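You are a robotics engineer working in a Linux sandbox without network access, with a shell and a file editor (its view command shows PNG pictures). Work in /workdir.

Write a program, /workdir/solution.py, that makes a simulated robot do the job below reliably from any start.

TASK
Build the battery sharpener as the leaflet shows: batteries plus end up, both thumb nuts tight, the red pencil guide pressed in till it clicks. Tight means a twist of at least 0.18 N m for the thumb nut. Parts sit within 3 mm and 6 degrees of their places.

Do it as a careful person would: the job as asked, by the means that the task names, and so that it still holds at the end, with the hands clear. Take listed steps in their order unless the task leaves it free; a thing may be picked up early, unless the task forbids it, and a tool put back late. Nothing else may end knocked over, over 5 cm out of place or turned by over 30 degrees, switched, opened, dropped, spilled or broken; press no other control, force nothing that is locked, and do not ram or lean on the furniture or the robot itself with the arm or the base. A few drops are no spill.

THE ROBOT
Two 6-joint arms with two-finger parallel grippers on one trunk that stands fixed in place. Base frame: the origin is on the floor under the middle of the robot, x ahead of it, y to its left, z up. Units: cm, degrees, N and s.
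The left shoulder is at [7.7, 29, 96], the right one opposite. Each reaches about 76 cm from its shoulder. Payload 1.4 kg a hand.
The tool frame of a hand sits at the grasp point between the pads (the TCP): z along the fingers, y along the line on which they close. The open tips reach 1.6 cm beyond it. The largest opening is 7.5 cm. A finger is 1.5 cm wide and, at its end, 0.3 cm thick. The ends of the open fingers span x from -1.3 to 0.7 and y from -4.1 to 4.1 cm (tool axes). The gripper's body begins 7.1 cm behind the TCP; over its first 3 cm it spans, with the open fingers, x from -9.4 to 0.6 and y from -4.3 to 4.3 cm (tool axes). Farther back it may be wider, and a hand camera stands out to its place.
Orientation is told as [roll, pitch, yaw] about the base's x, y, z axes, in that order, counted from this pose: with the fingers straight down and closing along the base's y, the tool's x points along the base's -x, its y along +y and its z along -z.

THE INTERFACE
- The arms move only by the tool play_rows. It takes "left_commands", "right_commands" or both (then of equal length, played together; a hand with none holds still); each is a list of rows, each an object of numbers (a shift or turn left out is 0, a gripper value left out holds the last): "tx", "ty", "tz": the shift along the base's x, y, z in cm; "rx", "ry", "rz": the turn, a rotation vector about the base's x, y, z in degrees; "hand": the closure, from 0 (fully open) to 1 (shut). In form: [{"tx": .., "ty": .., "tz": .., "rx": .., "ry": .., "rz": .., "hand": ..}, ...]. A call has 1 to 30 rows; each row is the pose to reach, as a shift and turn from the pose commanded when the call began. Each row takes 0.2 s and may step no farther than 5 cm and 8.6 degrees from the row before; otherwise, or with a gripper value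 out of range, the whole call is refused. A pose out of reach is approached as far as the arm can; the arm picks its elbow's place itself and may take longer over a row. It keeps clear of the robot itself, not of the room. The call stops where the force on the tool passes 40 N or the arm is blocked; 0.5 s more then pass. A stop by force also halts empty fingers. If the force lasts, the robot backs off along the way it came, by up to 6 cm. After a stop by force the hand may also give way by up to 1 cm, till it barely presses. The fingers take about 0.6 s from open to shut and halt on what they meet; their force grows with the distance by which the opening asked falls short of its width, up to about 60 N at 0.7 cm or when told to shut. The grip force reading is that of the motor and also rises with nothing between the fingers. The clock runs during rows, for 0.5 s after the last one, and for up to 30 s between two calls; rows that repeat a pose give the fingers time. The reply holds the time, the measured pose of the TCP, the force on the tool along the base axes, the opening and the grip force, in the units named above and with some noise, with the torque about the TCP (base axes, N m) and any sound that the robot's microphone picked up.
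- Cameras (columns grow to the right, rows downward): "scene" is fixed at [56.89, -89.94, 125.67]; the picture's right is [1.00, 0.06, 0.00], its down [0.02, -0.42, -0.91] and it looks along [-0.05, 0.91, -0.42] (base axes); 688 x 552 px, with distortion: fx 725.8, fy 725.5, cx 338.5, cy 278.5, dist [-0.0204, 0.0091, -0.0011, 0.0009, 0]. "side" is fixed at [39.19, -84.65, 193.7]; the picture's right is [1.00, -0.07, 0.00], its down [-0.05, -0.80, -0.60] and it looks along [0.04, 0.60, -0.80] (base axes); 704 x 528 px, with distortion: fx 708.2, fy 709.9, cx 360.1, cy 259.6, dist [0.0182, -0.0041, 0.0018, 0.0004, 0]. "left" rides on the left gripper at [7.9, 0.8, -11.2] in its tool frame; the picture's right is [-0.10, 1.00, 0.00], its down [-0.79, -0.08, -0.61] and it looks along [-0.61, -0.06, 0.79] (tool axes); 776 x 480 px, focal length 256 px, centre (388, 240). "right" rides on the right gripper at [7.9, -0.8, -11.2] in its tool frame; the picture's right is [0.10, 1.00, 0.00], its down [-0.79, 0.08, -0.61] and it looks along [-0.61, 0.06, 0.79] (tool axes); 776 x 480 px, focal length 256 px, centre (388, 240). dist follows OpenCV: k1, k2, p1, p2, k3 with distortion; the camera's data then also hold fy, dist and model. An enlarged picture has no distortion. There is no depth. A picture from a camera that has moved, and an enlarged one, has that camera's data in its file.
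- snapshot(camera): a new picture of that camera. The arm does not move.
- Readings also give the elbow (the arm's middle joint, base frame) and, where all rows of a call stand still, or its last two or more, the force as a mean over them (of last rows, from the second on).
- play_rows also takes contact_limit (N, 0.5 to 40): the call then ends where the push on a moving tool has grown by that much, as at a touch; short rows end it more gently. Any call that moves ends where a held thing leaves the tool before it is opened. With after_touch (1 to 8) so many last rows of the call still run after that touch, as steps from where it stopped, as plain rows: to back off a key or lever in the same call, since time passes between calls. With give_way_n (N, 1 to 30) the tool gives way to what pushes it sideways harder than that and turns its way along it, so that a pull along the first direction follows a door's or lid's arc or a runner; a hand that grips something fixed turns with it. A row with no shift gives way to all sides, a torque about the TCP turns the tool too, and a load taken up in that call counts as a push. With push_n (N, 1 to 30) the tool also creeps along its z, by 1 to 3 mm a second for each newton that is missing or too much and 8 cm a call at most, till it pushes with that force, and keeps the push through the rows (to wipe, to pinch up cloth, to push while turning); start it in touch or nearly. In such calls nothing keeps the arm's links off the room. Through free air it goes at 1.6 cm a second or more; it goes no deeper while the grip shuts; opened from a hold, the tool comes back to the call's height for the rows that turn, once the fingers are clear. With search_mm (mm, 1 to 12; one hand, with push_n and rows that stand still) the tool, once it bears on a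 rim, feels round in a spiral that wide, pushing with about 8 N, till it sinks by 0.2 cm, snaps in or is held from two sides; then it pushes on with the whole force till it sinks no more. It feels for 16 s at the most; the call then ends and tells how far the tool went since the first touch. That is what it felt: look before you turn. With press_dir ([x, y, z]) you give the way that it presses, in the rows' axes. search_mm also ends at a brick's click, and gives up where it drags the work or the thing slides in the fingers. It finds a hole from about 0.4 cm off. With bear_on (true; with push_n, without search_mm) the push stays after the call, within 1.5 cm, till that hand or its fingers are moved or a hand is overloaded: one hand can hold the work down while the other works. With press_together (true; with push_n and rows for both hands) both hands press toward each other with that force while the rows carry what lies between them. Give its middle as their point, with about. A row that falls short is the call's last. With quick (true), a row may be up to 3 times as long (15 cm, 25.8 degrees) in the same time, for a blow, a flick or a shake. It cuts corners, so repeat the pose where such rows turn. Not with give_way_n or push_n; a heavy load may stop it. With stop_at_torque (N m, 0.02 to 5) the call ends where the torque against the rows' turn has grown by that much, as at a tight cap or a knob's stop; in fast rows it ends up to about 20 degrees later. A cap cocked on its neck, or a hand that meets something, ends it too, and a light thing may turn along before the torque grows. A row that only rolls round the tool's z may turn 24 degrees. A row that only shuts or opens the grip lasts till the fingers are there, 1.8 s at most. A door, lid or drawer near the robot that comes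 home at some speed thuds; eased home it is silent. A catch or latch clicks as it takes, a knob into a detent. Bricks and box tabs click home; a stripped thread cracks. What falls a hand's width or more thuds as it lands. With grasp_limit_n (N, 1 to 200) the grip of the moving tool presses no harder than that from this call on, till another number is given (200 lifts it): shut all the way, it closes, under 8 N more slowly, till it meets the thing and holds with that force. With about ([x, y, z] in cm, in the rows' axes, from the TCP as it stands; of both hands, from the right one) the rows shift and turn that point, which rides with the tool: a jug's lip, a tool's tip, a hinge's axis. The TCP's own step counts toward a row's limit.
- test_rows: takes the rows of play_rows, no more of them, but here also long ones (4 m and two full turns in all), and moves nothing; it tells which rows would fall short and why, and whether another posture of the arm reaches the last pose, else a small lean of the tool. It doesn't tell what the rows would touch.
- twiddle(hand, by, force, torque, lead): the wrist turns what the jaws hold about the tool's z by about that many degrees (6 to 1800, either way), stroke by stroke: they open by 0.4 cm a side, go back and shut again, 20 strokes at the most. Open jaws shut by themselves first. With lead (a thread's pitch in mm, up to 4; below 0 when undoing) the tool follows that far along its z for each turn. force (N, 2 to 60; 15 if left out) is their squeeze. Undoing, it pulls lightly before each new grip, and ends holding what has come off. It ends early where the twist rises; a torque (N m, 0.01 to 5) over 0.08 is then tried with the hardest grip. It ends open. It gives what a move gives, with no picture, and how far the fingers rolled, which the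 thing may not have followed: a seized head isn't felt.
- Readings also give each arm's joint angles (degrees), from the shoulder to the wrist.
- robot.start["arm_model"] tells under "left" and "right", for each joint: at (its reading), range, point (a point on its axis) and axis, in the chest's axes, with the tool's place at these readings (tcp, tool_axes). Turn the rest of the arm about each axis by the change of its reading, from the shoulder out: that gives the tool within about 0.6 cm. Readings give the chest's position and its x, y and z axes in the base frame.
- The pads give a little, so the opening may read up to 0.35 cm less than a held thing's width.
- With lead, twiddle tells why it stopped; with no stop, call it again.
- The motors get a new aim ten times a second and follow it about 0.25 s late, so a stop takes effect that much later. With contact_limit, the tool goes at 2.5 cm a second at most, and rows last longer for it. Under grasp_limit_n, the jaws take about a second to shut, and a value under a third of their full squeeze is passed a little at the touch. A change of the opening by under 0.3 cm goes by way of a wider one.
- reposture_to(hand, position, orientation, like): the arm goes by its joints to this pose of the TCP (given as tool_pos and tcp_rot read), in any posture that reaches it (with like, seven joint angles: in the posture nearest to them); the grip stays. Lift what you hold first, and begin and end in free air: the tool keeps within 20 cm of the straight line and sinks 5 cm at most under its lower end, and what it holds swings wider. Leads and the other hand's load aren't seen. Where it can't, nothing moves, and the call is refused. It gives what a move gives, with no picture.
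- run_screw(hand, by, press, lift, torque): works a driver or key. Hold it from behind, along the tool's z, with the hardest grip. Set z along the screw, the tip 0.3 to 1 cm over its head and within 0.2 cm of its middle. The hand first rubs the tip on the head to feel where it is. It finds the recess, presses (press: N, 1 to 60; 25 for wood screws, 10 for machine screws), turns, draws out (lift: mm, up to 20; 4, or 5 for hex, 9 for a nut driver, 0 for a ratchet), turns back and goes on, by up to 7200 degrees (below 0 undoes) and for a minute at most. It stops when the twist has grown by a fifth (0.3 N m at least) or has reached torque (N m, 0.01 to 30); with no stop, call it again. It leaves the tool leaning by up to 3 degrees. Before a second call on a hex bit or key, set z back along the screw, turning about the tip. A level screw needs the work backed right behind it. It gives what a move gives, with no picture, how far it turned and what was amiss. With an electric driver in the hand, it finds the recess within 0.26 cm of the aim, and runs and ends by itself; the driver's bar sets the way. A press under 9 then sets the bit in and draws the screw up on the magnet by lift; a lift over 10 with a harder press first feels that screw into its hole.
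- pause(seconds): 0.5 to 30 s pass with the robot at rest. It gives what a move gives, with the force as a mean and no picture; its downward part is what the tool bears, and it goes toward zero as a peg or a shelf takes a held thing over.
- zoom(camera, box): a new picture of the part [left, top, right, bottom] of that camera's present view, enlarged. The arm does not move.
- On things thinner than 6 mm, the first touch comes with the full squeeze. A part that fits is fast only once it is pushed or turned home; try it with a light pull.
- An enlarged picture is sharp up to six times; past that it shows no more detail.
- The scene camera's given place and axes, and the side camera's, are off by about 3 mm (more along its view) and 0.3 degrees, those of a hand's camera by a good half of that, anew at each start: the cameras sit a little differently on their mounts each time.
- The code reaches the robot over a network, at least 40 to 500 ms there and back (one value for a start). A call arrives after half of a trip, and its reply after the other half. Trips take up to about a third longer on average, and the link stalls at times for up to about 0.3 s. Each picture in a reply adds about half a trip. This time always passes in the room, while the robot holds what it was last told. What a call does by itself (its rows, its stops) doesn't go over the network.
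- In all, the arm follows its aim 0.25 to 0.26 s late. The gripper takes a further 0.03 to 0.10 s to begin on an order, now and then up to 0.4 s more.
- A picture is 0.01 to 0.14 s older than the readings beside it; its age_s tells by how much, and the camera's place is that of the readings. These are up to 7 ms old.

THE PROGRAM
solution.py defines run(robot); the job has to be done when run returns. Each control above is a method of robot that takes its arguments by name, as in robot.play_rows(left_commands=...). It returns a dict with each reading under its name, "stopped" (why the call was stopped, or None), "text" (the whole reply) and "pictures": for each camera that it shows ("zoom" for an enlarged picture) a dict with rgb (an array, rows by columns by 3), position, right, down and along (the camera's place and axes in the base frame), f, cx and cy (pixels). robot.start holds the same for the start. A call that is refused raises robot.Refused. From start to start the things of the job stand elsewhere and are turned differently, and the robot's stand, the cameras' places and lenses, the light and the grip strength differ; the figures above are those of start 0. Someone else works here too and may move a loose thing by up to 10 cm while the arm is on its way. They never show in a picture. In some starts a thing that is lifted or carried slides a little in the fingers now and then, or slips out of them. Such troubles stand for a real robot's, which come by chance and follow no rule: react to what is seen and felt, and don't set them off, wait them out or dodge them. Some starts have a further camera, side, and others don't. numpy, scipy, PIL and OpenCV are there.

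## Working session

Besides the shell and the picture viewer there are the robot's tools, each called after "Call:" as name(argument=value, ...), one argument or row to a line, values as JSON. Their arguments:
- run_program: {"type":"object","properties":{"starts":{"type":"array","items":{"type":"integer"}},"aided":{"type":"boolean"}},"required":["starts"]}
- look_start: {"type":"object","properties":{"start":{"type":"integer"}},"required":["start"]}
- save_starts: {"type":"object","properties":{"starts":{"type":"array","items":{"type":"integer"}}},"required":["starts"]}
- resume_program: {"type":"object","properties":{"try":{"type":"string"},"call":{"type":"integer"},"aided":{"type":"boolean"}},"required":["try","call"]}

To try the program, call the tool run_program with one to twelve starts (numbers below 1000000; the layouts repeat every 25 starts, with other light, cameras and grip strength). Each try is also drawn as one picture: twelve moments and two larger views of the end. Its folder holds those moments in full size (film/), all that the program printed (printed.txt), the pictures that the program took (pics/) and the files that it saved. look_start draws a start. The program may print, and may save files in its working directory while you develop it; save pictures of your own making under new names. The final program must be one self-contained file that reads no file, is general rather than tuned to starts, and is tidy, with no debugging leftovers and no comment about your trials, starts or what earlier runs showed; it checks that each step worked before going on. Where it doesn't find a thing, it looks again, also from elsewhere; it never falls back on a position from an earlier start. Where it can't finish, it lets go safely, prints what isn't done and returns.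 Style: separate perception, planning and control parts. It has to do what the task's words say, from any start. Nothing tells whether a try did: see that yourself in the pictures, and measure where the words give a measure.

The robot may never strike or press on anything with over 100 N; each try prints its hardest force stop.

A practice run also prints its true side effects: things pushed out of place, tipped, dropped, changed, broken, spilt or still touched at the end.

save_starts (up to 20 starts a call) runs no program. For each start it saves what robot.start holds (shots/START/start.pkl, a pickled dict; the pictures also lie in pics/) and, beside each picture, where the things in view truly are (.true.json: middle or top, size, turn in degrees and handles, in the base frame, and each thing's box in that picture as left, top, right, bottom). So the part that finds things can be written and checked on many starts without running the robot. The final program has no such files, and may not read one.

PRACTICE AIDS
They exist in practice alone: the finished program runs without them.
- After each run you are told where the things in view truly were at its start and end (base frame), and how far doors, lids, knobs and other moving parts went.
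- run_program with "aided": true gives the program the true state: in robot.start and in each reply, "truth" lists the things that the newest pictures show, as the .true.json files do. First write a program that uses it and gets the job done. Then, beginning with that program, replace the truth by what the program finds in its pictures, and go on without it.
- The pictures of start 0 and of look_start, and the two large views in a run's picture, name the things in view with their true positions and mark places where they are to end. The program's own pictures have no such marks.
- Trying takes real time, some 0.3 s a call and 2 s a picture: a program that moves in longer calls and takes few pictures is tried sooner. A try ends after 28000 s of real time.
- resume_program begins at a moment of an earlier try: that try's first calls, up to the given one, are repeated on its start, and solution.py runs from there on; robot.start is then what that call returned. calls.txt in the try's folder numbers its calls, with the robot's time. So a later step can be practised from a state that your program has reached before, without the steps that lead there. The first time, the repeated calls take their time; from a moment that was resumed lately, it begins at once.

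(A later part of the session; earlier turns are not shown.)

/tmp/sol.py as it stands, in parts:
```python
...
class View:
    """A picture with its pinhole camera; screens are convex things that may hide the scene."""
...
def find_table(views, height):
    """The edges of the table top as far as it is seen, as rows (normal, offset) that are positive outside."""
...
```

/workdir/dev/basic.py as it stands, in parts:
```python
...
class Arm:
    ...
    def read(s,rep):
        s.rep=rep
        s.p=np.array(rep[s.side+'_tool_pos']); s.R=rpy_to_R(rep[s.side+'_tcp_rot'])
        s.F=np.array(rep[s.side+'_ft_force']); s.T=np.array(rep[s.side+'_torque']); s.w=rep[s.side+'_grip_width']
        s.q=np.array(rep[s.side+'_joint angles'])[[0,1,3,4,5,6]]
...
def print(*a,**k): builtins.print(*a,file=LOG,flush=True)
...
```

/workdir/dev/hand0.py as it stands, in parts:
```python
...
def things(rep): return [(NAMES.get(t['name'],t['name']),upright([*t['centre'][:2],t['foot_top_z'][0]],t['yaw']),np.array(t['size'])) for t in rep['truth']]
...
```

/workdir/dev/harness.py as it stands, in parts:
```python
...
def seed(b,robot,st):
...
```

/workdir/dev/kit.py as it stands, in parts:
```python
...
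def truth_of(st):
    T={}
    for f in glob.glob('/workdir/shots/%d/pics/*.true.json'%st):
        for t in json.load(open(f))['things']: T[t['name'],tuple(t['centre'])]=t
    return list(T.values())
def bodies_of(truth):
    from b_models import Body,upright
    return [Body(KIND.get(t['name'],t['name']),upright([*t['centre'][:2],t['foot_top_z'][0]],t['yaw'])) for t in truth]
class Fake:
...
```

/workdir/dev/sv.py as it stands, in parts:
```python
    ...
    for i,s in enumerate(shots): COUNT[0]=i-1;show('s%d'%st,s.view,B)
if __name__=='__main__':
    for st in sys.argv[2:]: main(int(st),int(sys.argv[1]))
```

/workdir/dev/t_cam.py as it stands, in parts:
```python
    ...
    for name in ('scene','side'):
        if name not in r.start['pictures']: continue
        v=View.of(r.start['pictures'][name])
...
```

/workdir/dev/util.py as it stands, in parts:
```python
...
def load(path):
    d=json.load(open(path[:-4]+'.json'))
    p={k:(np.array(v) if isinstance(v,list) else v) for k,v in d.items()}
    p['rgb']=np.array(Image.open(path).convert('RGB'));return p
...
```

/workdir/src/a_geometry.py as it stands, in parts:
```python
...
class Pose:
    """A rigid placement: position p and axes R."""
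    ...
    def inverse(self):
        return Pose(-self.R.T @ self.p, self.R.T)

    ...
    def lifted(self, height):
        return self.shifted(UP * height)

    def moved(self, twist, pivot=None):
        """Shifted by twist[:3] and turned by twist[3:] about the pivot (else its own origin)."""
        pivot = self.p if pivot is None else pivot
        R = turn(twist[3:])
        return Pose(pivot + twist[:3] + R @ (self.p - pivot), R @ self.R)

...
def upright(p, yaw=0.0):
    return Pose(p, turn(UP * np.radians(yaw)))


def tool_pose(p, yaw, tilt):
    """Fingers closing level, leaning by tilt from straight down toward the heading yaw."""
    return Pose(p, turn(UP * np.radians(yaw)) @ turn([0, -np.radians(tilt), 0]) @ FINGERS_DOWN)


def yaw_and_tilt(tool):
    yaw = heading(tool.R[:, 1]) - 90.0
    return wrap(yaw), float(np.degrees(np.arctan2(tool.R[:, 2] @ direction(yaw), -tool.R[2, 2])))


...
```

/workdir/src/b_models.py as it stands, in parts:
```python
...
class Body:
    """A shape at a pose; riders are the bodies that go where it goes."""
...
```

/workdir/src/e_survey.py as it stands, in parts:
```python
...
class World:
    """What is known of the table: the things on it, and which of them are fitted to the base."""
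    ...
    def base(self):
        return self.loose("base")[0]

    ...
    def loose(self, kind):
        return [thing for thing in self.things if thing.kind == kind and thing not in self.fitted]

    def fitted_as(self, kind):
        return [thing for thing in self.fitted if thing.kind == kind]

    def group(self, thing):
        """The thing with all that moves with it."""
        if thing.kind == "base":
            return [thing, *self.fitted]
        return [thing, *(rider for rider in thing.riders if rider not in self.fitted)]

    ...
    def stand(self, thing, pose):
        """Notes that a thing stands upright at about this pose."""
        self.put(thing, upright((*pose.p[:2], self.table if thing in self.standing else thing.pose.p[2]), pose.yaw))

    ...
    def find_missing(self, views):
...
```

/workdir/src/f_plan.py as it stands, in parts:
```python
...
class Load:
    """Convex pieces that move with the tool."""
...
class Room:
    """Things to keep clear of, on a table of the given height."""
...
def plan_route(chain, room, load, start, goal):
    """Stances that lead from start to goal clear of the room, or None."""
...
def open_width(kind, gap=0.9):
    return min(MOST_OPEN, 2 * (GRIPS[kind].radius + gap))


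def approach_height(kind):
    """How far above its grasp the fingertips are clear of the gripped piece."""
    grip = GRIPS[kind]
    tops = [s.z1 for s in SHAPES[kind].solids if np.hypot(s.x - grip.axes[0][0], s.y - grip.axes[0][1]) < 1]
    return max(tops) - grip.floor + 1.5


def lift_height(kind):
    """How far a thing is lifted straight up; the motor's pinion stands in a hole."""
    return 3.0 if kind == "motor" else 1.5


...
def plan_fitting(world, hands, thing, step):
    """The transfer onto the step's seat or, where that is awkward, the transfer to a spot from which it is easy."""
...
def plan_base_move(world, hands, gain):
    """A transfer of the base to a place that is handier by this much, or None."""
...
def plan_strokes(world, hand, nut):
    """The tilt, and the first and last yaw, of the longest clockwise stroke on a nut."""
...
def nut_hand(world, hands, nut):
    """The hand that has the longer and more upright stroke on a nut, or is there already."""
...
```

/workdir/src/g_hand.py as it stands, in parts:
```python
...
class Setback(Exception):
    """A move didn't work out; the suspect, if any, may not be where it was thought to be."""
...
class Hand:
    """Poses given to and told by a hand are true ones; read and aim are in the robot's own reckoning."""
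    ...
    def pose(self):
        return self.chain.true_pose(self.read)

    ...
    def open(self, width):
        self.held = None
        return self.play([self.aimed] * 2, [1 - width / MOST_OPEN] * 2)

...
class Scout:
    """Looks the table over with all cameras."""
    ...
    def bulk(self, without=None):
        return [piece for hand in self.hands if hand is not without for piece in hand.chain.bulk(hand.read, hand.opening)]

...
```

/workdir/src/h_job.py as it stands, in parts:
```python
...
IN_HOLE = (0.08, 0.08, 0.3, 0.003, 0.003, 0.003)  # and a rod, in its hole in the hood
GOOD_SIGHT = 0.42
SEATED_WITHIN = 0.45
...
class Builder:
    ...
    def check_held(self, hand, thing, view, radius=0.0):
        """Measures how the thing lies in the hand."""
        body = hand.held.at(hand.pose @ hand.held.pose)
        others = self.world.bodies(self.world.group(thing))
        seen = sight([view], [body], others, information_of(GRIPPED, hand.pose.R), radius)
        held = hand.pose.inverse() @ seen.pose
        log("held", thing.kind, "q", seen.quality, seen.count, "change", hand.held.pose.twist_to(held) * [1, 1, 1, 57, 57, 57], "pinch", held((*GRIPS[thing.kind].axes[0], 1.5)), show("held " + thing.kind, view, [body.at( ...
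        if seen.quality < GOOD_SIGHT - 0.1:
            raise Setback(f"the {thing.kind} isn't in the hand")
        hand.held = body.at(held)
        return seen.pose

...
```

```bash
cd /workdir; cat src/d_detect.py; grep -h WORLD runs/02[0-3]_start*/log.txt | head -2 | cut -c1-400; python3 -c "
import json;d=json.load(open('shots/1/pics/000_scene.true.json'));print(d.keys());print([t['name'] for t in d['things']]);print([t for t in d['things'] if 'leaf' in t['name'] or 'block' in t['name']])"
```

```text
from c_vision import *
# ======================================================================================
# Perception, part 2: finding things on the table by their paint
# ======================================================================================

# Mean and spread of log(red / green), log(blue / green) and log brightness, each less the table's.
PAINTS = {
    "table": ((0, 0, -0.2), (0.035, 0.04, 0.35)),
    "blue": ((0.03, 0.9, -0.9), (0.13, 0.2, 0.55)),
    "white": ((0.32, 0.12, 0.6), (0.05, 0.07, 0.22)),
    "print": ((0.3, 0.14, 0.35), (0.06, 0.08, 0.4)),
    "grey": ((0.3, 0.16, 0.0), (0.05, 0.045, 0.35)),
    "label": ((0.27, 0.14, 0.0), (0.07, 0.06, 0.35)),
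    "steel": ((0.3, 0.07, -0.3), (0.08, 0.1, 0.4)),
    "shaded": ((0.3, 0.03, -0.95), (0.11, 0.11, 0.55)),
    "black": ((0.22, 0.1, -1.6), (0.11, 0.09, 0.4)),
    "smoke": ((0.31, -0.05, -0.95), (0.07, 0.05, 0.25)),
    "green": ((-0.7, -0.55, -1.2), (0.2, 0.15, 0.4)),
    "orange": ((1.08, -0.75, -0.5), (0.13, 0.2, 0.35)),
    "red": ((1.8, 0.0, -1.05), (0.24, 0.14, 0.4)),
    "wood": ((0.61, -0.43, -0.34), (0.06, 0.11, 0.27)),
    "brass": ((0.55, -1.0, -0.75), (0.09, 0.2, 0.42)),
}
TABLE_TONE = (-0.24, -0.27, 4.45)  # stands in where a picture shows too little of the table
ROUGHLY = (1.5, 1.5, 0.6, 0.015, 0.015, 0.12)  # how far a thing found by its paint may seem off
PRESENT = 0.56
# After how many degrees the bulk of a thing that isn't round looks the same again.
TURNS_ALIKE = {"base": 180, "hood": 180, "gear deck": 180, "motor block": 90, "leaflet": 360}
CELL = 0.5
CELLS = np.dstack(np.meshgrid(np.arange(0, 108, CELL), np.arange(-72, 72, CELL), indexing="ij"))
ANYWHERE = ConvexHull(CELLS[::20, ::20].reshape(-1, 2)).equations


@functools.lru_cache(12)
def tones_of(view):
    """The three measures of PAINTS for each pixel."""
    red, green, blue = np.log(cv2.GaussianBlur(view.rgb.astype(np.float32), (0, 0), 0.7) + 6).transpose(2, 0, 1)
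    tones = np.array([red - green, blue - green, (red + green + blue) / 3])
    table = tones[:, (tones[0] > -0.6) & (tones[0] < -0.12) & (tones[1] < -0.08) & (tones[2] > 3.6)]
    return np.float16(tones - (np.median(table, axis=1) if table.shape[1] > 2000 else np.array(TABLE_TONE))[:, None, None])


@functools.lru_cache(36)
def likeness(view, paint):
    """For each pixel, from 0 to 1, how like the paint it is."""
    tones = np.float32(tones_of(view))
    off = sum(((tone - mean) / spread) ** 2 for tone, mean, spread in zip(tones, *PAINTS[paint])) / 10
    like = (1 if paint == "table" else 1 - likeness(view, "table")) / (1 + off * off * off)
    if paint == "print":  # paper is told from a wall by what is printed on it
        marks = np.clip(cv2.morphologyEx(tones[2], cv2.MORPH_BLACKHAT, np.ones((7, 7))) - 0.08, 0, 0.2)
        like = like * np.minimum(1, 150 * cv2.blur(marks * like, (25, 25)))
    return like


def evidence_of(view, bodies):
    """For each pixel, how much it speaks for the bodies' paints, above all the first, or against them."""
    likes = [likeness(view, paint) for paint in dict.fromkeys(s.paint for body in bodies for s in body.shape.solids)]
    return np.maximum(likes[0], 0.5 * np.max(likes, axis=0)) - 0.3 - 0.7 * likeness(view, "table")


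def ray_ends(view, pixels, table):
    """Rays through the pixels, and the multiple of each that reaches the table's plane."""
    rays = view.rays(pixels)
    return rays, (view.pose.p[2] - table) / np.maximum(-rays[:, 2], 0.05)


def beyond(edges, points):
    """How far outside the table's edges the points lie."""
    return (points[..., :2] @ edges[:, :2].T + edges[:, 2]).max(-1)


@functools.lru_cache(12)
def unscreened(view):
    """A mask of the pixels that don't show the robot."""
    grid = np.dstack(np.meshgrid(*[np.arange(1.5, size, 4) for size in view.size]))
    rays, lengths = ray_ends(view, grid.reshape(-1, 2), TABLE_HEIGHT)
    hidden = hidden_from(view.pose.p, view.pose.p + rays * lengths[:, None], [BEAM], view.screens, -0.3)
    return cv2.resize(np.uint8(~hidden).reshape(grid.shape[:2]), tuple(map(int, view.size)))


def cells_at(height, cells=CELLS):
    return np.dstack([cells, np.full(cells.shape[:2], height)])


def cell_map(view, height):
    """The homography from a cell at this height (column, row) to its pixel."""
    lens = np.array([[view.focal, 0, view.centre[0] - 0.5], [0, view.focal, view.centre[1] - 0.5], [0, 0, 1]])
    return lens @ view.pose.R.T @ np.c_[(0, CELL, 0), (CELL, 0, 0), (*CELLS[0, 0], height) - view.pose.p]


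def laid_flat(view, image, height):
    """An image as it falls on the cells at this height; 0 where they are out of view."""
    mapping, (rows, columns) = cell_map(view, height), CELLS.shape[:2]
    ahead = np.add.outer(mapping[2, 1] * np.arange(rows), mapping[2, 0] * np.arange(columns)) > 2 - mapping[2, 2]
    return ahead * cv2.warpPerspective(image, mapping, (columns, rows), flags=cv2.INTER_LINEAR | cv2.WARP_INVERSE_MAP)


def pixel_weights(view, bodies, table, top):
    """Nothing where a pixel shows the bodies or the robot, and little where no cell of the table top lies behind it."""
    weights = 0.25 + 0.75 * cv2.warpPerspective(np.float32(top), cell_map(view, table), tuple(map(int, view.size)))
    for body in bodies:
        for solid in body.shape.solids:
            pixels, depths = view.project(body.pose(hull_of(solid).corners))
            if depths.min() > 2:
                outline_pixels = cv2.convexHull(np.int32(pixels.round()))
                cv2.polylines(cv2.fillConvexPoly(weights, outline_pixels, 0), [outline_pixels], True, 0, 3)
    return weights * unscreened(view)


def find_table(views, height):
    """The edges of the table top as far as it is seen, as rows (normal, offset) that are positive outside."""
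    green = np.max([laid_flat(view, likeness(view, "table"), height) for view in views], axis=0) > 0.5
    patches = cv2.connectedComponents(cv2.morphologyEx(np.uint8(green), cv2.MORPH_OPEN, np.ones((5, 5))))[1]
    sizes = np.bincount(patches.ravel(), patches.ravel() > 0)
    if sizes.max() < 2000:
        return ANYWHERE
    rim = cv2.convexHull(np.float32(CELLS[(sizes > 0.1 * sizes.max())[patches]]))
    return ConvexHull(cv2.approxPolyDP(rim, 0.6, True)[:, 0]).equations


def contains(body, points, grown=0.1):
    local, inside = body.pose.inverse()(points), False
    for solid in body.shape.solids:
        off = np.abs(local[..., :2] - (solid.x, solid.y))
        radius = np.linalg.norm(off, axis=-1)
        across = (off - solid[:2]).max(-1) if isinstance(solid, Box) else np.maximum(radius - solid.radius, solid.bore - radius)
        inside = inside | ((across < grown) & (local[..., 2] > solid.z0 - grown) & (local[..., 2] < solid.z1 + grown))
    return inside


def sweep(views, masks, model, table, yaws):
    """For each yaw and cell, the evidence that the model stands there, gathered over level slices of it."""
    corners = np.vstack([body.corners for body in model])
    span = CELL * np.arange(-(count := int(np.linalg.norm(corners[:, :2], axis=1).max() / CELL) + 1), count + 1)
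    patch = np.dstack(np.meshgrid(span, span, indexing="ij"))
    images = [evidence_of(view, model) * mask for view, mask in zip(views, masks)]
    scores, area = np.zeros((len(yaws), *CELLS.shape[:2]), np.float32), np.zeros(len(yaws))
    for height in corners[:, 2].max() * np.array([0.1, 0.35, 0.6, 0.9]):
        flats = [laid_flat(view, image, table + height) for view, image in zip(views, images)]
        flat = sum(flats) + sum(cv2.dilate(flat, None) for flat in flats)
        for i, yaw in enumerate(yaws):
            points = upright((0, 0, 0), -yaw)(cells_at(height, patch))
            section = np.float32(np.any([contains(body, points) for body in model], axis=0))
            scores[i] += cv2.filter2D(flat, -1, section, borderType=cv2.BORDER_CONSTANT)
            area[i] += section.sum()
    return scores / area[:, None, None]


def paint_match(view, bodies, others, table, play=0.7):
    """How well, up to 1, the picture shows the bodies' paints with none of them round about, and what the view counts for.

    The bodies may be off by the play (cm).
    """
    pixels, depths = view.project(np.vstack([body.corners for body in bodies]))
    scale = view.scale_at(bodies[0].pose.p)
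    low, high = pixels.min(0) - 0.8 * scale, pixels.max(0) + 0.8 * scale
    if depths.min() < 3 or (high < 0).any() or (low > view.size).any():
        return 0.0, 0.0
    pixels = np.dstack(np.meshgrid(*np.linspace(low, high, 28).T)).reshape(-1, 2)
    rays, lengths = ray_ends(view, pixels, table)
    paints = np.full(len(pixels), "table", object)
    for body in bodies:
        origin, local = body.pose.inverse()(view.pose.p), rays @ body.pose.R
        for solid in body.shape.solids:
            hits = first_hit(solid, origin, local)
            paints[hits < lengths], lengths = solid.paint, np.minimum(hits, lengths)
    shown = view.shows(pixels, 9 + lengths) & ~hidden_from(view.pose.p, view.pose.p + rays * lengths[:, None], others, view.screens)
    own = paints != "table"
    if (shown & own).sum() < 0.2 * own.sum() + 1:
        return 0.0, 0.0
    shifts = play * scale * np.array(list(itertools.product(np.linspace(-1, 1, 7), repeat=2)))
    total, weights = 0.0, 0.0
    for paint in set(paints[shown]):
        spots = pixels[shown & (paints == paint)][:, None] + shifts
        likes = pick_pixels(likeness(view, paint), spots)
        if paint == "table":
            likes = np.maximum(likes, 0.7 - np.max([pick_pixels(likeness(view, p), spots) for p in set(paints[own])], axis=0))
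        total, weights = total + likes.sum(0) / len(likes) ** 0.5, weights + len(likes) ** 0.5
    return float(total.max() / weights), shown[own].mean() * min(1.0, scale / 8)


def presence(views, bodies, others, table):
    """The paint match over all views, and what they count for together."""
    matches, weights = np.transpose([paint_match(view, bodies, others, table) for view in views])
    return (matches @ weights + 0.3 * 0.4) / (weights.sum() + 0.3), weights.sum()


def placed(model, pose):
    return [body.at(pose @ body.pose) for body in model]


def candidates(views, model, others, table, edges, near):
    """Some upright poses on free cells of the table at which the model may stand."""
    kind, depths = model[0].kind, -beyond(edges, CELLS)
    yaws = np.arange(0, TURNS_ALIKE.get(kind, 10), 10)
    scores = sweep(views, [pixel_weights(view, others, table, depths > 0.5) for view in views], model, table, yaws)
    radius = min(3.0, *half_sizes(model[0].shape.solids[0]))
    scores[:, depths < radius - 0.5] = -np.inf
    for body in others:
        taken = np.abs(CELLS - body.pose.p[:2]).max(2) < 2 * ball_round(body.kind)[1] + radius
        taken[taken] = contains(body, cells_at(table + 0.5)[taken], radius)
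        scores[:, taken] = -np.inf
    if near is not None:
        scores -= 0.004 * len(views) * np.linalg.norm(CELLS - near[:2], axis=2)
    found = []
    for _ in range(8):
        i, *cell = np.unravel_index(scores.argmax(), scores.shape)
        found.append(upright((*CELLS[tuple(cell)], table), yaws[i]))
        close = np.linalg.norm(CELLS - found[-1].p[:2], axis=2) < max(2.5, 0.4 * ball_round(kind)[1])
        scores[(abs(wrap(yaws - yaws[i])) < 25)[:, None, None] & close] = -np.inf
    return found


def locate(views, model, others, table, edges, near=None):
    """The likeliest pose of a model on the table, if need be near a point, and its presence there."""
    flips = [upright((0, 0, 0), yaw) for yaw in ((0, 180) if TURNS_ALIKE.get(model[0].kind) == 180 else (0,))]
    poses = [pose @ flip for pose in candidates(views, model, others, table, edges, near) for flip in flips]
    scores = np.array([presence(views, placed(model, pose), others, table)[0] for pose in poses])
    best = np.argmax(scores - [0 if near is None else 0.004 * np.linalg.norm(pose.p - near) for pose in poses])
    if len(flips) == 1:
        return poses[best], scores[best]
    both = [poses[best] @ flip for flip in flips]
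    seen = [[sight([view], placed(model[:1], way), others + placed(model[1:], way), ROUGHLY, 1.5) for way in both] for view in views]
    return both[np.argmax(np.sum([[one.quality * one.count ** 0.5 for one in pair] for pair in seen], axis=0))], scores[best]
[ 334 c56] WORLD 74.16 [('hood', 56.9, -39.2, -73), ('base', 50.9, -10.0, -76), ('leaflet', 70.2, -16.6, -88), ("leaflet's foot", 70.2, -16.6, -88), ('motor block', 47.6, 31.3, -16), ('motor', 47.6, 31.3, -16), ('battery', 44.5, -24.1, 0), ('battery', 56.7, -24.8, 0), ('pencil guide', 29.5, 22.6, 0), ('thumb nut', 44.0, -45.7, 0), ('thumb nut', 44.0, -35.2, 0), ('idler gear', 29.0, 5.9, 0), ('gear
[ 314 c55] WORLD 73.83 [('hood', 68.6, -22.9, -68), ('base', 61.5, 1.0, -94), ('leaflet', 79.5, -5.9, -92), ("leaflet's foot", 79.5, -5.9, -92), ('motor block', 61.3, 40.2, 32), ('motor', 61.3, 40.2, 32), ('battery', 54.0, -21.9, 0), ('battery', 52.9, -15.2, 0), ('pencil guide', 47.8, 40.8, 0), ('thumb nut', 51.0, -31.0, 0), ('thumb nut', 53.6, -26.7, 0), ('idler gear', 49.7, 27.1, 0), ('gear deck
dict_keys(['time_s', 'things'])
['sharpener base', 'drive gear', 'idler gear', 'spacer', 'spacer', 'spacer', 'gear deck', 'motor', 'cutter head', 'shavings cup', 'ring gear', 'battery', 'battery', 'sharpener hood', 'thumb nut', 'thumb nut']
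[]
```

```bash
cd /workdir; cat > dev/dry.py <<'EOF'
"""Dry run of the planner: dry.py start[:seed] ...  (seed: the layout is shifted and turned a little, things are nudged)"""
from kit import *
from h_job import *
def layout(st):
    f='/tmp/lay%d.pkl'%st
    if not os.path.exists(f):
        r=Fake(st);w=World();hands=[Hand(r,s,w) for s in ('left','right')];sc=Scout(r,w,hands)
        views=[View.of(p,None,sc.bulk() if n in('scene','side') else sc.bulk([h for h in hands if h.side==n][0])) for n,p in r.start['pictures'].items()]
        w.table_edges=find_table(views,74);w.things=bodies_of(truth_of(st))
        m=w.loose('motor')[0];blk=Body('motor block',upright((*m.pose.p[:2],74),10));blk.riders=[m];w.things.append(blk)
        w.find_missing(views)
        pickle.dump((w.table_edges,[(b.kind,b.pose.p,b.pose.yaw,b.pose.R) for b in w.things]),open(f,'wb'))
    edges,T=pickle.load(open(f,'rb'))
    r=Fake(st);w=World();w.table_edges=edges;w.things=[Body(k,Pose(p,R)) for k,p,y,R in T]
    for a,b in (('motor block','motor'),('leaflet',"leaflet's foot")):
        if w.loose(a): w.loose(a)[0].riders=w.loose(b)
    return w,[Hand(r,s,w) for s in ('left','right')]
def route_ok(w,h,thing,plan,step):
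    grasp=thing.pose@plan.grasp;k=thing.kind;out=''
    park=tool_pose((29,1.3*h.chain.foot[1],w.table+31),-0.5*h.chain.foot[1],20)
    if plan_route(h.chain,Room.of(w),Load.of(open_width(k)),park,grasp.lifted(approach_height(k))) is None: out+='!in'
    held=Body(k,plan.grasp.inverse())
    goal=(plan.goal@plan.grasp).lifted(step.gates[0]+1.5 if step else lift_height(k))
    if plan_route(h.chain,Room.of(w,w.group(thing)),Load.of(2*GRIPS[k].radius,held),grasp.lifted(lift_height(k)),goal) is None: out+='!carry'
    return out
def dry(arg):
    st,*seed=map(int,arg.split(':'));w,hands=layout(st);out=[];t0=time.time()
    if seed:
        g=np.random.default_rng(seed[0]);mv=Pose().moved(np.r_[g.normal(0,3),g.normal(0,5),0,0,0,np.radians(g.normal(0,8))],np.array([50,0,0.]))
        for t in w.standing: w.put(t,mv@t.pose)
        n=w.table_edges[:,:2]@mv.R[:2,:2].T;w.table_edges=np.c_[n,w.table_edges[:,2]-n@mv.p[:2]]
    for step in STEPS:
        if not w.loose(step.kind): out.append('NO '+step.kind);w.things.append(Body(step.kind,w.base.pose@Pose(step.seat)));w.fitted.append(w.things[-1]);continue
        move=None if w.fitted_as('motor') else plan_base_move(w,hands,25 if w.fitted_as('cutter head') else 3)
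        if move:
            out.append('BASE(%.0f,%.0f,%.0f)'%(*move.goal.p[:2],move.goal.yaw)+route_ok(w,move.hand,w.base,move,None));w.stand(w.base,move.goal)
        thing=w.loose(step.kind)[0];tag=step.kind.split()[0][:4]
        for _ in range(4):
            plan,direct=plan_fitting(w,hands,thing,step)
            if plan.grasp is None:
                tag+=' FAIL@%.1f'%min(np.linalg.norm((thing.pose((*GRIPS[thing.kind].axes[0],0))-h.chain.foot)[:2]) for h in hands);break
            tag+=':%s%.0f/%.0f'%(plan.hand.side[0],yaw_and_tilt(plan.grasp)[1],plan.cost)+route_ok(w,plan.hand,thing,plan,step if direct else None)
            if direct: break
            w.stand(thing,plan.goal)
        thing.pose=w.base.pose@Pose(step.seat);w.fitted.append(thing)
        if step.kind=='thumb nut':
            h=nut_hand(w,hands,thing);t,a,b=plan_strokes(w,h,thing);tag+='(%s%d,%d)'%(h.side[0],t,a-b)
        out.append(tag)
    print(arg,'%.0fs'%(time.time()-t0),*out,flush=True)
if __name__=='__main__':
    import multiprocessing as mp
    with mp.Pool(2) as p: p.map(dry,sys.argv[1:],1)
EOF
timeout 560 python3 dev/dry.py 1 10 2 12
```

```text
10 193s BASE(43,-14,-90) idle:r0/1 driv:r7/0 spac:l28/3 spac:r14/3 spac:l35/5 gear:l56/2:r7/2 cutt:r7/0 moto:r35/11 shav:r14/0 ring:r7/2 batt:r35/1:r14/1 batt:r7/1 hood:r21/5 thum:r7/2(r7,160) thum:r7/2(r7,160) penc:r7/1
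1 274s idle:l28/0:r7/2 driv:l14/0 spac:r56/2:l14/3 spac:l28/5 spac:l35/5 gear:l56/2:l21/4 cutt:l14/0 moto:l70/21 shav:l28/4 ring:r0/1:l14/2 batt:r14/1 batt:r14/1 hood:r7/1:l28/5 thum:r14/2(r21,160) thum:r-8/2:r7/2(r7,160) penc:l21/2
2 147s BASE(52,12,-90) idle:l0/3 driv:l7/0 spac:l21/3 spac:l28/5 spac:l14/4 gear:l21/4 cutt:l14/0 moto:l21/8 shav:l28/2 ring:l14/2 batt:r35/4 batt:r35/4 hood:r42/1:l28/5 thum:l35/4(l35,110) thum:r7/2:l14/2(l7,160) penc:l14/1
12 125s BASE(50,-4,-120) idle:l42/6 driv:r21/1 spac:r28/3 BASE(44,-3,-90) spac:l28/5 spac:l14/3 gear:l35/6 cutt:r14/0 moto:l28/9 shav:r21/1 ring:r14/2 batt:r14/1 batt:r21/2 hood:r59/3:l28/5 thum:r21/2(r14,160) thum:r7/2(r7,160) NO pencil guide
```

```bash
cd /workdir; python3 - <<'EOF'
def sub(f,a,b):
    s=open(f).read();assert s.count(a)==1,(f,a,s.count(a));open(f,'w').write(s.replace(a,b))
sub('src/h_job.py','''        if seen.quality < GOOD_SIGHT - 0.1:
            raise Setback(f"the {thing.kind} isn't in the hand")''','''        if seen.quality < FAINT_SIGHT:
            raise Setback(f"the {thing.kind} isn't in the hand")''')
sub('src/h_job.py','''        if seen.quality < GOOD_SIGHT - 0.1:
            raise Setback("the base isn't where it was", base)''','''        if seen.quality < FAINT_SIGHT + 0.04:
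            raise Setback("the base isn't where it was", base)''')
sub('src/h_job.py','GOOD_SIGHT = 0.42','GOOD_SIGHT, FAINT_SIGHT = 0.42, 0.28  # shares of a model\'s edges that a picture shows')
EOF
python3 -c "import solution"
```

```text
(no output)
```

Call:
run_program(
  starts=[0,1,2,6,9,10,11,12],
  aided=true,
)

```text
start 0: the program ran to its end; ended at 2125 s after 993 calls; force stops 0; side effects: none; picture: runs/024_start0/film.png
truly, at the start (base frame, cm): sharpener base middle [44.9, 5.2, 80.0], turned -24.0 degrees; drive gear middle [24.8, 8.6, 75.7], turned -75.0 degrees; idler gear middle [23.8, 30.6, 74.8], turned -38.0 degrees; spacer middle [31.1, 3.1, 75.0], turned -38.0 degrees; spacer middle [27.8, 16.7, 75.0], turned -27.0 degrees; spacer middle [18.9, 13.0, 75.0], turned -48.0 degrees; gear deck middle [37.0, 26.9, 74.9], turned -28.0 degrees; motor middle [23.6, 39.0, 77.8], turned -38.0 degrees; cutter head middle [41.3, -13.9, 77.0], turned -19.0 degrees; shavings cup middle [51.4, -13.5, 76.7], turned -34.0 degrees; ring gear middle [61.2, -24.9, 74.7], turned -29.0 degrees; battery middle [59.3, 7.2, 76.5], turned -16.0 degrees; battery middle [64.2, 1.7, 76.5], turned -25.0 degrees; sharpener hood middle [75.8, -6.5, 79.4], turned -39.0 degrees; thumb nut middle [63.5, -17.2, 74.7], turned -19.0 degrees; thumb nut middle [70.2, -18.5, 74.7], turned -36.0 degrees
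truly, at the end (base frame, cm): sharpener base middle [40.1, 5.9, 80.0], turned -90.0 degrees; drive gear middle [40.1, 10.3, 77.3], turned -14.0 degrees; idler gear middle [40.1, 6.4, 76.4], turned 32.0 degrees; spacer middle [36.6, 3.5, 76.6], turned -12.0 degrees; spacer middle [40.1, 14.1, 76.6], turned -63.0 degrees; spacer middle [43.7, 3.5, 76.6], turned -89.0 degrees; gear deck middle [40.1, 8.5, 78.5], turned -90.0 degrees; motor middle [40.2, 4.4, 79.0], turned -90.0 degrees; cutter head middle [40.1, 10.2, 81.4], turned 12.0 degrees; shavings cup middle [40.1, 10.1, 80.7], turned -4.0 degrees; ring gear middle [40.1, 10.1, 83.5], turned 11.0 degrees; battery middle [42.4, -0.7, 78.1], turned -58.0 degrees; battery middle [38.0, -0.7, 78.1], turned -25.0 degrees; sharpener hood middle [40.2, 5.9, 81.0], turned -89.0 degrees; thumb nut middle [36.5, 3.5, 85.6], turned 1.0 degrees; thumb nut middle [43.7, 3.5, 85.6], turned -62.0 degrees
The sharpener is built.

start 1: the program ran to its end; ended at 2645 s after 1170 calls; force stops 0; side effects: none; picture: runs/024_start1/film.png
truly, at the start (base frame, cm): sharpener base middle [46.4, -1.6, 80.0], turned -113.0 degrees; drive gear middle [52.3, 20.4, 75.7], turned -170.0 degrees; idler gear middle [62.8, 22.7, 74.8], turned -109.0 degrees; spacer middle [65.9, 2.2, 75.0], turned -140.0 degrees; spacer middle [55.8, 8.6, 75.0], turned -161.0 degrees; spacer middle [66.0, 18.5, 75.0], turned -132.0 degrees; gear deck middle [74.9, 10.6, 74.9], turned -153.0 degrees; motor middle [80.9, 24.1, 77.8], turned -102.0 degrees; cutter head middle [30.0, 3.1, 77.0], turned -101.0 degrees; shavings cup middle [23.4, -5.4, 76.7], turned -130.0 degrees; ring gear middle [23.5, -18.6, 74.7],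 turned -123.0 degrees; battery middle [47.8, -17.6, 76.5], turned -111.0 degrees; battery middle [34.5, -9.5, 76.5], turned -128.0 degrees; sharpener hood middle [38.0, -34.9, 79.4], turned -119.0 degrees; thumb nut middle [31.9, -20.1, 74.7], turned -100.0 degrees; thumb nut middle [21.4, -32.3, 74.7], turned -125.0 degrees
truly, at the end (base frame, cm): sharpener base middle [46.3, -1.7, 80.0], turned -113.0 degrees; drive gear middle [48.0, 2.4, 77.3], turned 167.0 degrees; idler gear middle [46.5, -1.2, 76.4], turned -164.0 degrees; spacer middle [42.0, -2.5, 76.6], turned -144.0 degrees; spacer middle [49.5, 5.9, 76.6], turned 117.0 degrees; spacer middle [48.7, -5.3, 76.6], turned 169.0 degrees; gear deck middle [47.3, 0.7, 78.5], turned -112.0 degrees; motor middle [45.7, -3.1, 79.0], turned -123.0 degrees; cutter head middle [48.0, 2.4, 81.4], turned -84.0 degrees; shavings cup middle [47.9, 2.4, 80.7], turned -61.0 degrees; ring gear middle [47.9, 2.4, 83.5], turned -136.0 degrees; battery middle [45.8, -8.5, 78.1], turned -73.0 degrees; battery middle [41.8, -6.8, 78.1], turned -91.0 degrees; sharpener hood middle [46.3, -1.7, 81.0], turned -112.0 degrees; thumb nut middle [48.7, -5.3, 85.6], turned -118.0 degrees; thumb nut middle [42.1, -2.5, 85.6], turned -102.0 degrees
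The sharpener is built.

start 2: the program ran to its end; ended at 1854 s after 925 calls; force stops 0; side effects: none; picture: runs/024_start2/film.png
truly, at the start (base frame, cm): sharpener base middle [53.8, 12.4, 80.0], turned -79.0 degrees; drive gear middle [37.9, 23.6, 75.7], turned -88.0 degrees; idler gear middle [39.8, 47.2, 74.8], turned -98.0 degrees; spacer middle [63.0, 29.7, 75.0], turned -77.0 degrees; spacer middle [40.8, 29.5, 75.0], turned -92.0 degrees; spacer middle [47.0, 37.0, 75.0], turned -109.0 degrees; gear deck middle [60.5, 41.6, 74.9], turned -87.0 degrees; motor middle [54.7, 53.5, 77.8], turned -82.0 degrees; cutter head middle [38.4, 11.8, 77.0], turned -69.0 degrees; shavings cup middle [51.1, -3.0, 76.7], turned -94.0 degrees; ring gear middle [37.3, -5.7, 74.7], turned -110.0 degrees; battery middle [43.4, 10.2, 76.5], turned -94.0 degrees; battery middle [50.2, -10.3, 76.5], turned -85.0 degrees; sharpener hood middle [62.3, -9.3, 79.4], turned -85.0 degrees; thumb nut middle [48.2, -15.4, 74.7], turned -105.0 degrees; thumb nut middle [53.0, -20.7, 74.7], turned -76.0 degrees
truly, at the end (base frame, cm): sharpener base middle [51.4, 11.4, 80.0], turned -91.0 degrees; drive gear middle [51.5, 15.8, 77.3], turned -89.0 degrees; idler gear middle [51.4, 11.9, 76.4], turned -49.0 degrees; spacer middle [47.8, 9.0, 76.6], turned -105.0 degrees; spacer middle [51.5, 19.6, 76.6], turned -163.0 degrees; spacer middle [55.0, 8.9, 76.6], turned -140.0 degrees; gear deck middle [51.5, 13.9, 78.5], turned -91.0 degrees; motor middle [51.5, 9.8, 79.0], turned -110.0 degrees; cutter head middle [51.4, 15.7, 81.4], turned -70.0 degrees; shavings cup middle [51.4, 15.7, 80.7], turned -75.0 degrees; ring gear middle [51.4,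 15.7, 83.5], turned -81.0 degrees; battery middle [53.6, 4.8, 78.1], turned -44.0 degrees; battery middle [49.2, 4.8, 78.1], turned -26.0 degrees; sharpener hood middle [51.5, 11.4, 81.0], turned -91.0 degrees; thumb nut middle [55.0, 8.9, 85.6], turned -97.0 degrees; thumb nut middle [47.8, 9.0, 85.6], turned -45.0 degrees
The sharpener is built.

start 6: the program ran to its end; ended at 1947 s after 946 calls; force stops 0; side effects: none; picture: runs/024_start6/film.png
truly, at the start (base frame, cm): sharpener base middle [59.4, -1.2, 80.0], turned -93.0 degrees; drive gear middle [48.3, 17.1, 75.7], turned -126.0 degrees; idler gear middle [46.1, 31.9, 74.8], turned -104.0 degrees; spacer middle [54.3, 13.9, 75.0], turned -125.0 degrees; spacer middle [49.3, 23.9, 75.0], turned -80.0 degrees; spacer middle [54.1, 27.4, 75.0], turned -66.0 degrees; gear deck middle [64.3, 24.4, 74.9], turned -83.0 degrees; motor middle [54.2, 36.3, 77.8], turned -95.0 degrees; cutter head middle [50.6, -13.4, 77.0], turned -84.0 degrees; shavings cup middle [44.5, -22.6, 76.7], turned -85.0 degrees; ring gear middle [45.5, -32.9, 74.7], turned -123.0 degrees; battery middle [60.9, -14.5, 76.5], turned -93.0 degrees; battery middle [53.5, -22.9, 76.5], turned -92.0 degrees; sharpener hood middle [68.5, -27.6, 79.4], turned -89.0 degrees; thumb nut middle [56.3, -30.8, 74.7], turned -106.0 degrees; thumb nut middle [54.1, -39.3, 74.7], turned -100.0 degrees
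truly, at the end (base frame, cm): sharpener base middle [44.5, -0.1, 80.0], turned -89.0 degrees; spacer middle [44.3, 8.1, 76.6], turned -174.0 degrees; gear deck middle [44.5, 2.5, 78.5], turned -89.0 degrees; motor middle [44.5, -1.6, 79.0], turned -141.0 degrees; cutter head middle [44.4, 4.3, 81.4], turned -63.0 degrees; shavings cup middle [44.4, 4.2, 80.7], turned -45.0 degrees; ring gear middle [44.4, 4.2, 83.5], turned -82.0 degrees; battery middle [46.7, -6.7, 78.1], turned -12.0 degrees; battery middle [42.4, -6.7, 78.1], turned -131.0 degrees; sharpener hood middle [44.5, -0.2, 81.0], turned -89.0 degrees; thumb nut middle [40.9, -2.5, 85.6], turned -87.0 degrees; thumb nut middle [48.1, -2.4, 85.6], turned -81.0 degrees; pencil guide middle [44.5, 4.2, 86.5], turned -125.0 degrees; motor rest middle [54.2, 36.3, 75.4], turned -95.0 degrees; door lever middle [23.9, 82.2, 102.1], turned to -0.0 degrees (shut 0.0, open 40.0)
truly, parts that move: door lever turns from 0 (shut) to 40 (open) degrees: -0 at the start, -0 to -0 on the way, -0 at the end
The sharpener is built.

start 9: the program ran to its end; ended at 2011 s after 977 calls; force stops 0; side effects: none; picture: runs/024_start9/film.png
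truly, at the start (base frame, cm): sharpener base middle [56.8, 1.9, 80.0], turned -90.0 degrees; drive gear middle [39.5, 11.0, 75.7], turned -117.0 degrees; idler gear middle [43.7, 21.4, 74.8], turned -128.0 degrees; spacer middle [48.6, 10.6, 75.0], turned -106.0 degrees; spacer middle [62.8, 20.5, 75.0], turned -57.0 degrees; spacer middle [67.4, 21.1, 75.0], turned -70.0 degrees; gear deck middle [64.0, 32.1, 74.9], turned -78.0 degrees; motor middle [51.6, 43.2, 77.8], turned -99.0 degrees; cutter head middle [50.9, -11.0, 77.0], turned -101.0 degrees; shavings cup middle [44.5, -20.5, 76.7], turned -119.0 degrees; ring gear middle [46.4, -28.9, 74.7], turned -88.0 degrees; battery middle [57.7, -12.6, 76.5], turned -64.0 degrees; battery middle [52.8, -22.7, 76.5], turned -87.0 degrees; sharpener hood middle [65.0, -25.9, 79.4], turned -89.0 degrees; thumb nut middle [53.4, -30.2, 74.7], turned -115.0 degrees; thumb nut middle [53.2, -38.4, 74.7], turned -91.0 degrees
truly, at the end (base frame, cm): sharpener base middle [44.3, 5.9, 80.0], turned -90.0 degrees; drive gear middle [44.3, 10.3, 77.3], turned -87.0 degrees; idler gear middle [44.3, 6.4, 76.4], turned -166.0 degrees; spacer middle [44.3, 14.1, 76.6], turned 173.0 degrees; spacer middle [47.9, 3.5, 76.6], turned -118.0 degrees; spacer middle [40.7, 3.5, 76.6], turned -120.0 degrees; gear deck middle [44.3, 8.5, 78.5], turned -89.0 degrees; motor middle [44.4, 4.4, 79.0], turned -139.0 degrees; cutter head middle [44.3, 10.2, 81.4], turned -71.0 degrees; shavings cup middle [44.2, 10.2, 80.7], turned -79.0 degrees; ring gear middle [44.1, 10.3, 83.5], turned -37.0 degrees; battery middle [42.2, -0.7, 78.1], turned 66.0 degrees; battery middle [46.5, -0.7, 78.1], turned -27.0 degrees; sharpener hood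 middle [44.4, 5.9, 81.0], turned -89.0 degrees; thumb nut middle [40.7, 3.5, 85.6], turned -98.0 degrees; thumb nut middle [47.9, 3.5, 85.6], turned -73.0 degrees
The sharpener is built.

start 10: the program ran to its end; ended at 1846 s after 684 calls; force stops 0; side effects: none; picture: runs/024_start10/film.png
truly, at the start (base frame, cm): sharpener base middle [46.6, -18.7, 80.0], turned -88.0 degrees; drive gear middle [33.2, -7.2, 75.7], turned -79.0 degrees; idler gear middle [31.9, 4.1, 74.8], turned -59.0 degrees; spacer middle [56.8, 0.1, 75.0], turned -108.0 degrees; spacer middle [41.7, -1.1, 75.0], turned -74.0 degrees; spacer middle [52.5, 9.8, 75.0], turned -115.0 degrees; gear deck middle [68.2, 5.4, 74.9], turned -56.0 degrees; motor middle [39.7, 22.7, 77.8], turned -81.0 degrees; cutter head middle [30.8, -24.3, 77.0], turned -63.0 degrees; shavings cup middle [34.4, -43.9, 76.7], turned -83.0 degrees; ring gear middle [29.3, -53.9, 74.7], turned -99.0 degrees; battery middle [57.6, -26.3, 76.5], turned -108.0 degrees; battery middle [35.1, -30.4, 76.5], turned -90.0 degrees; sharpener hood middle [56.3, -40.5, 79.4], turned -98.0 degrees; thumb nut middle [43.4, -48.9, 74.7], turned -89.0 degrees; thumb nut middle [46.4, -55.6, 74.7], turned -81.0 degrees
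truly, at the end (base frame, cm): sharpener base middle [43.0, -14.4, 80.0], turned -90.0 degrees; idler gear middle [43.0, -13.9, 76.4], turned -18.0 degrees; spacer middle [39.4, -16.7, 76.6], turned -138.0 degrees; spacer middle [43.0, -6.1, 76.6], turned -104.0 degrees; spacer middle [46.6, -16.8, 76.6], turned -110.0 degrees; gear deck middle [43.0, -11.8, 78.5], turned -90.0 degrees; motor middle [43.0, -15.9, 79.0], turned -125.0 degrees; cutter head middle [43.0, -10.0, 81.4], turned -53.0 degrees; shavings cup middle [43.0, -10.1, 80.7], turned -20.0 degrees; ring gear middle [42.9, -10.1, 83.5], turned -27.0 degrees; battery middle [53.7, -27.7, 75.3], turned -70.0 degrees; battery middle [45.2, -21.0, 78.1], turned -30.0 degrees; sharpener hood middle [56.3, -40.5, 79.4], turned -98.0 degrees; thumb nut middle [43.4, -48.9, 74.7], turned -89.0 degrees; thumb nut middle [46.4, -55.6, 74.7], turned -81.0 degrees; pencil guide middle [29.7, 10.5, 75.0], turned -64.0 degrees
truly, parts that move: door lever turns from 0 (shut) to 40 (open) degrees: -0 at the start, -0 to -0 on the way, -0 at the end
Stopped, as the battery isn't where it was. Not done: fit the battery; fit the hood; bed the hood down; fit the thumb nut; tighten that thumb nut; fit the thumb nut; tighten that thumb nut; try both thumb nuts; fit the pencil guide; press the pencil guide in.

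start 11: the program ran to its end; ended at 2053 s after 938 calls; force stops 0; side effects: none; picture: runs/024_start11/film.png
truly, at the start (base frame, cm): sharpener base middle [56.1, 5.1, 80.0], turned -92.0 degrees; drive gear middle [45.6, 17.8, 75.7], turned -73.0 degrees; idler gear middle [50.8, 31.1, 74.8], turned -103.0 degrees; spacer middle [51.7, 20.8, 75.0], turned -97.0 degrees; spacer middle [48.8, 25.0, 75.0], turned -87.0 degrees; spacer middle [44.9, 28.5, 75.0], turned -61.0 degrees; gear deck middle [68.0, 26.1, 74.9], turned -119.0 degrees; motor middle [44.3, 42.5, 77.8], turned -73.0 degrees; cutter head middle [48.7, -11.1, 77.0], turned -76.0 degrees; shavings cup middle [54.4, -27.6, 76.7], turned -77.0 degrees; ring gear middle [42.1, -31.2, 74.7], turned -90.0 degrees; battery middle [67.0, -7.5, 76.5], turned -93.0 degrees; battery middle [59.4, -20.7, 76.5], turned -51.0 degrees; sharpener hood middle [69.7, -28.0, 79.4], turned -100.0 degrees; thumb nut middle [48.2, -17.6, 74.7], turned -100.0 degrees; thumb nut middle [53.5, -36.1, 74.7], turned -74.0 degrees
truly, at the end (base frame, cm): sharpener base middle [44.7, 2.6, 80.0], turned -90.0 degrees; drive gear middle [44.7, 7.0, 77.3], turned -63.0 degrees; idler gear middle [44.7, 3.1, 76.4], turned -45.0 degrees; spacer middle [41.1, 0.2, 76.6], turned -137.0 degrees; spacer middle [44.7, 10.8, 76.6], turned -147.0 degrees; spacer middle [48.3, 0.2, 76.6], turned -101.0 degrees; gear deck middle [44.8, 5.2, 78.5], turned -90.0 degrees; motor middle [44.8, 1.1, 79.0], turned -110.0 degrees; cutter head middle [44.7, 7.0, 81.4], turned -55.0 degrees; shavings cup middle [44.7, 7.1, 80.7], turned -27.0 degrees; ring gear middle [44.7, 7.0, 83.5], turned -50.0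 degrees; battery middle [42.6, -4.0, 78.1], turned -103.0 degrees; battery middle [46.9, -4.0, 78.1], turned 10.0 degrees; sharpener hood middle [44.7, 2.7, 81.0], turned -89.0 degrees; thumb nut middle [48.3, 0.2, 85.6], turned -99.0 degrees; thumb nut middle [41.1, 0.2, 85.6], turned -45.0 degrees
The sharpener is built.

start 12: the program ran to its end; ended at 2055 s after 978 calls; force stops 0; side effects: none; picture: runs/024_start12/film.png
truly, at the start (base frame, cm): sharpener base middle [57.3, -5.0, 80.0], turned -89.0 degrees; drive gear middle [38.5, -2.0, 75.7], turned -93.0 degrees; idler gear middle [50.6, 20.5, 74.8], turned -85.0 degrees; spacer middle [46.7, 4.5, 75.0], turned -107.0 degrees; spacer middle [56.6, 12.5, 75.0], turned -56.0 degrees; spacer middle [47.4, 10.0, 75.0], turned -102.0 degrees; gear deck middle [64.8, 17.3, 74.9], turned -95.0 degrees; motor middle [63.7, 29.9, 77.8], turned -71.0 degrees; cutter head middle [48.8, -19.0, 77.0], turned -67.0 degrees; shavings cup middle [41.9, -22.7, 76.7], turned -104.0 degrees; ring gear middle [50.8, -46.5, 74.7], turned -106.0 degrees; battery middle [54.6, -19.9, 76.5], turned -86.0 degrees; battery middle [59.0, -33.8, 76.5], turned -113.0 degrees; sharpener hood middle [74.9, -31.3, 79.4], turned -113.0 degrees; thumb nut middle [59.7, -40.1, 74.7], turned -55.0 degrees; thumb nut middle [53.4, -35.4, 74.7], turned -96.0 degrees
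truly, at the end (base frame, cm): sharpener base middle [44.8, -3.4, 80.0], turned -90.0 degrees; drive gear middle [44.8, 1.0, 77.3], turned -63.0 degrees; idler gear middle [44.8, -2.9, 76.4], turned -125.0 degrees; spacer middle [44.8, 4.8, 76.6], turned -145.0 degrees; spacer middle [41.2, -5.8, 76.6], turned -88.0 degrees; spacer middle [48.4, -5.8, 76.6], turned -132.0 degrees; gear deck middle [44.8, -0.8, 78.5], turned -90.0 degrees; motor middle [44.8, -4.9, 79.0], turned -71.0 degrees; cutter head middle [44.9, 1.0, 81.4], turned -67.0 degrees; shavings cup middle [44.8, 0.9, 80.7], turned -64.0 degrees; ring gear middle [44.7, 0.9, 83.5], turned -76.0 degrees; battery middle [42.7, -10.0, 78.1], turned -126.0 degrees; battery middle [47.0, -10.0, 78.1], turned -52.0 degrees; sharpener hood middle [44.9, -3.5, 81.0], turned -90.0 degrees; thumb nut middle [41.2, -5.8, 85.6], turned -26.0 degrees; thumb nut middle [48.4, -5.8, 85.6], turned -77.0 degrees
The sharpener is built.
```

```bash
cd /workdir; for s in 0 1 2 6 9 10 11 12; do echo "--- $s: $(grep -c 'SETBACK!' runs/024_start$s/log.txt) setbacks, $(grep -c STUCK runs/024_start$s/log.txt) stuck; heard: $(grep -o 'HEARD.*' runs/024_start$s/log.txt | sort | uniq -c | tr '\n' ';' | cut -c1-300)"; grep 'SETBACK' runs/024_start$s/log.txt | cut -c1-120; grep '##### end' runs/024_start$s/log.txt; done
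```

```text
--- 0: 0 setbacks, 4 stuck; heard:       1 HEARD snap;
[3804 c993] ##### end cpu 421.63 rss 358
--- 1: 2 setbacks, 11 stuck; heard:       1 HEARD snap;
[ 880 c176] SETBACK the spacer isn't where it was
[ 880 c176] SETBACK! the spacer isn't where it was
[1851 c364] SETBACK the gear deck doesn't go in
[1871 c372] SETBACK! the gear deck doesn't go in
[4799 c1170] ##### end cpu 598.65 rss 359
--- 2: 0 setbacks, 1 stuck; heard:       1 HEARD snap;
[3507 c925] ##### end cpu 359.65 rss 344
--- 6: 1 setbacks, 1 stuck; heard:       1 HEARD snap;
[1199 c328] SETBACK the motor isn't in the hand
[1210 c335] SETBACK! the motor isn't in the hand
[3556 c946] ##### end cpu 351.46 rss 375
--- 9: 0 setbacks, 4 stuck; heard:       1 HEARD snap;
[3759 c977] ##### end cpu 359.49 rss 347
--- 10: 6 setbacks, 0 stuck; heard: 
[1105 c235] SETBACK the gear deck slipped out of the hand
[1107 c237] SETBACK! the gear deck slipped out of the hand
[1930 c488] SETBACK the battery slipped out of the hand
[1932 c490] SETBACK! the battery slipped out of the hand
[2100 c536] SETBACK the battery isn't where it was
[2100 c536] SETBACK! the battery isn't where it was
[2265 c583] SETBACK the battery isn't where it was
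[2265 c583] SETBACK! the battery isn't where it was
[2437 c632] SETBACK the battery isn't where it was
[2437 c632] SETBACK! the battery isn't where it was
[2610 c679] SETBACK the battery isn't where it was
[2610 c679] SETBACK! the battery isn't where it was
[2625 c684] ##### end cpu 480.33 rss 381
--- 11: 0 setbacks, 0 stuck; heard:       1 HEARD snap;
[3662 c938] ##### end cpu 349.01 rss 359
--- 12: 1 setbacks, 0 stuck; heard:       1 HEARD snap;
[ 698 c137] SETBACK the spacer isn't where it was
[ 698 c137] SETBACK! the spacer isn't where it was
[3655 c978] ##### end cpu 396.66 rss 369
```

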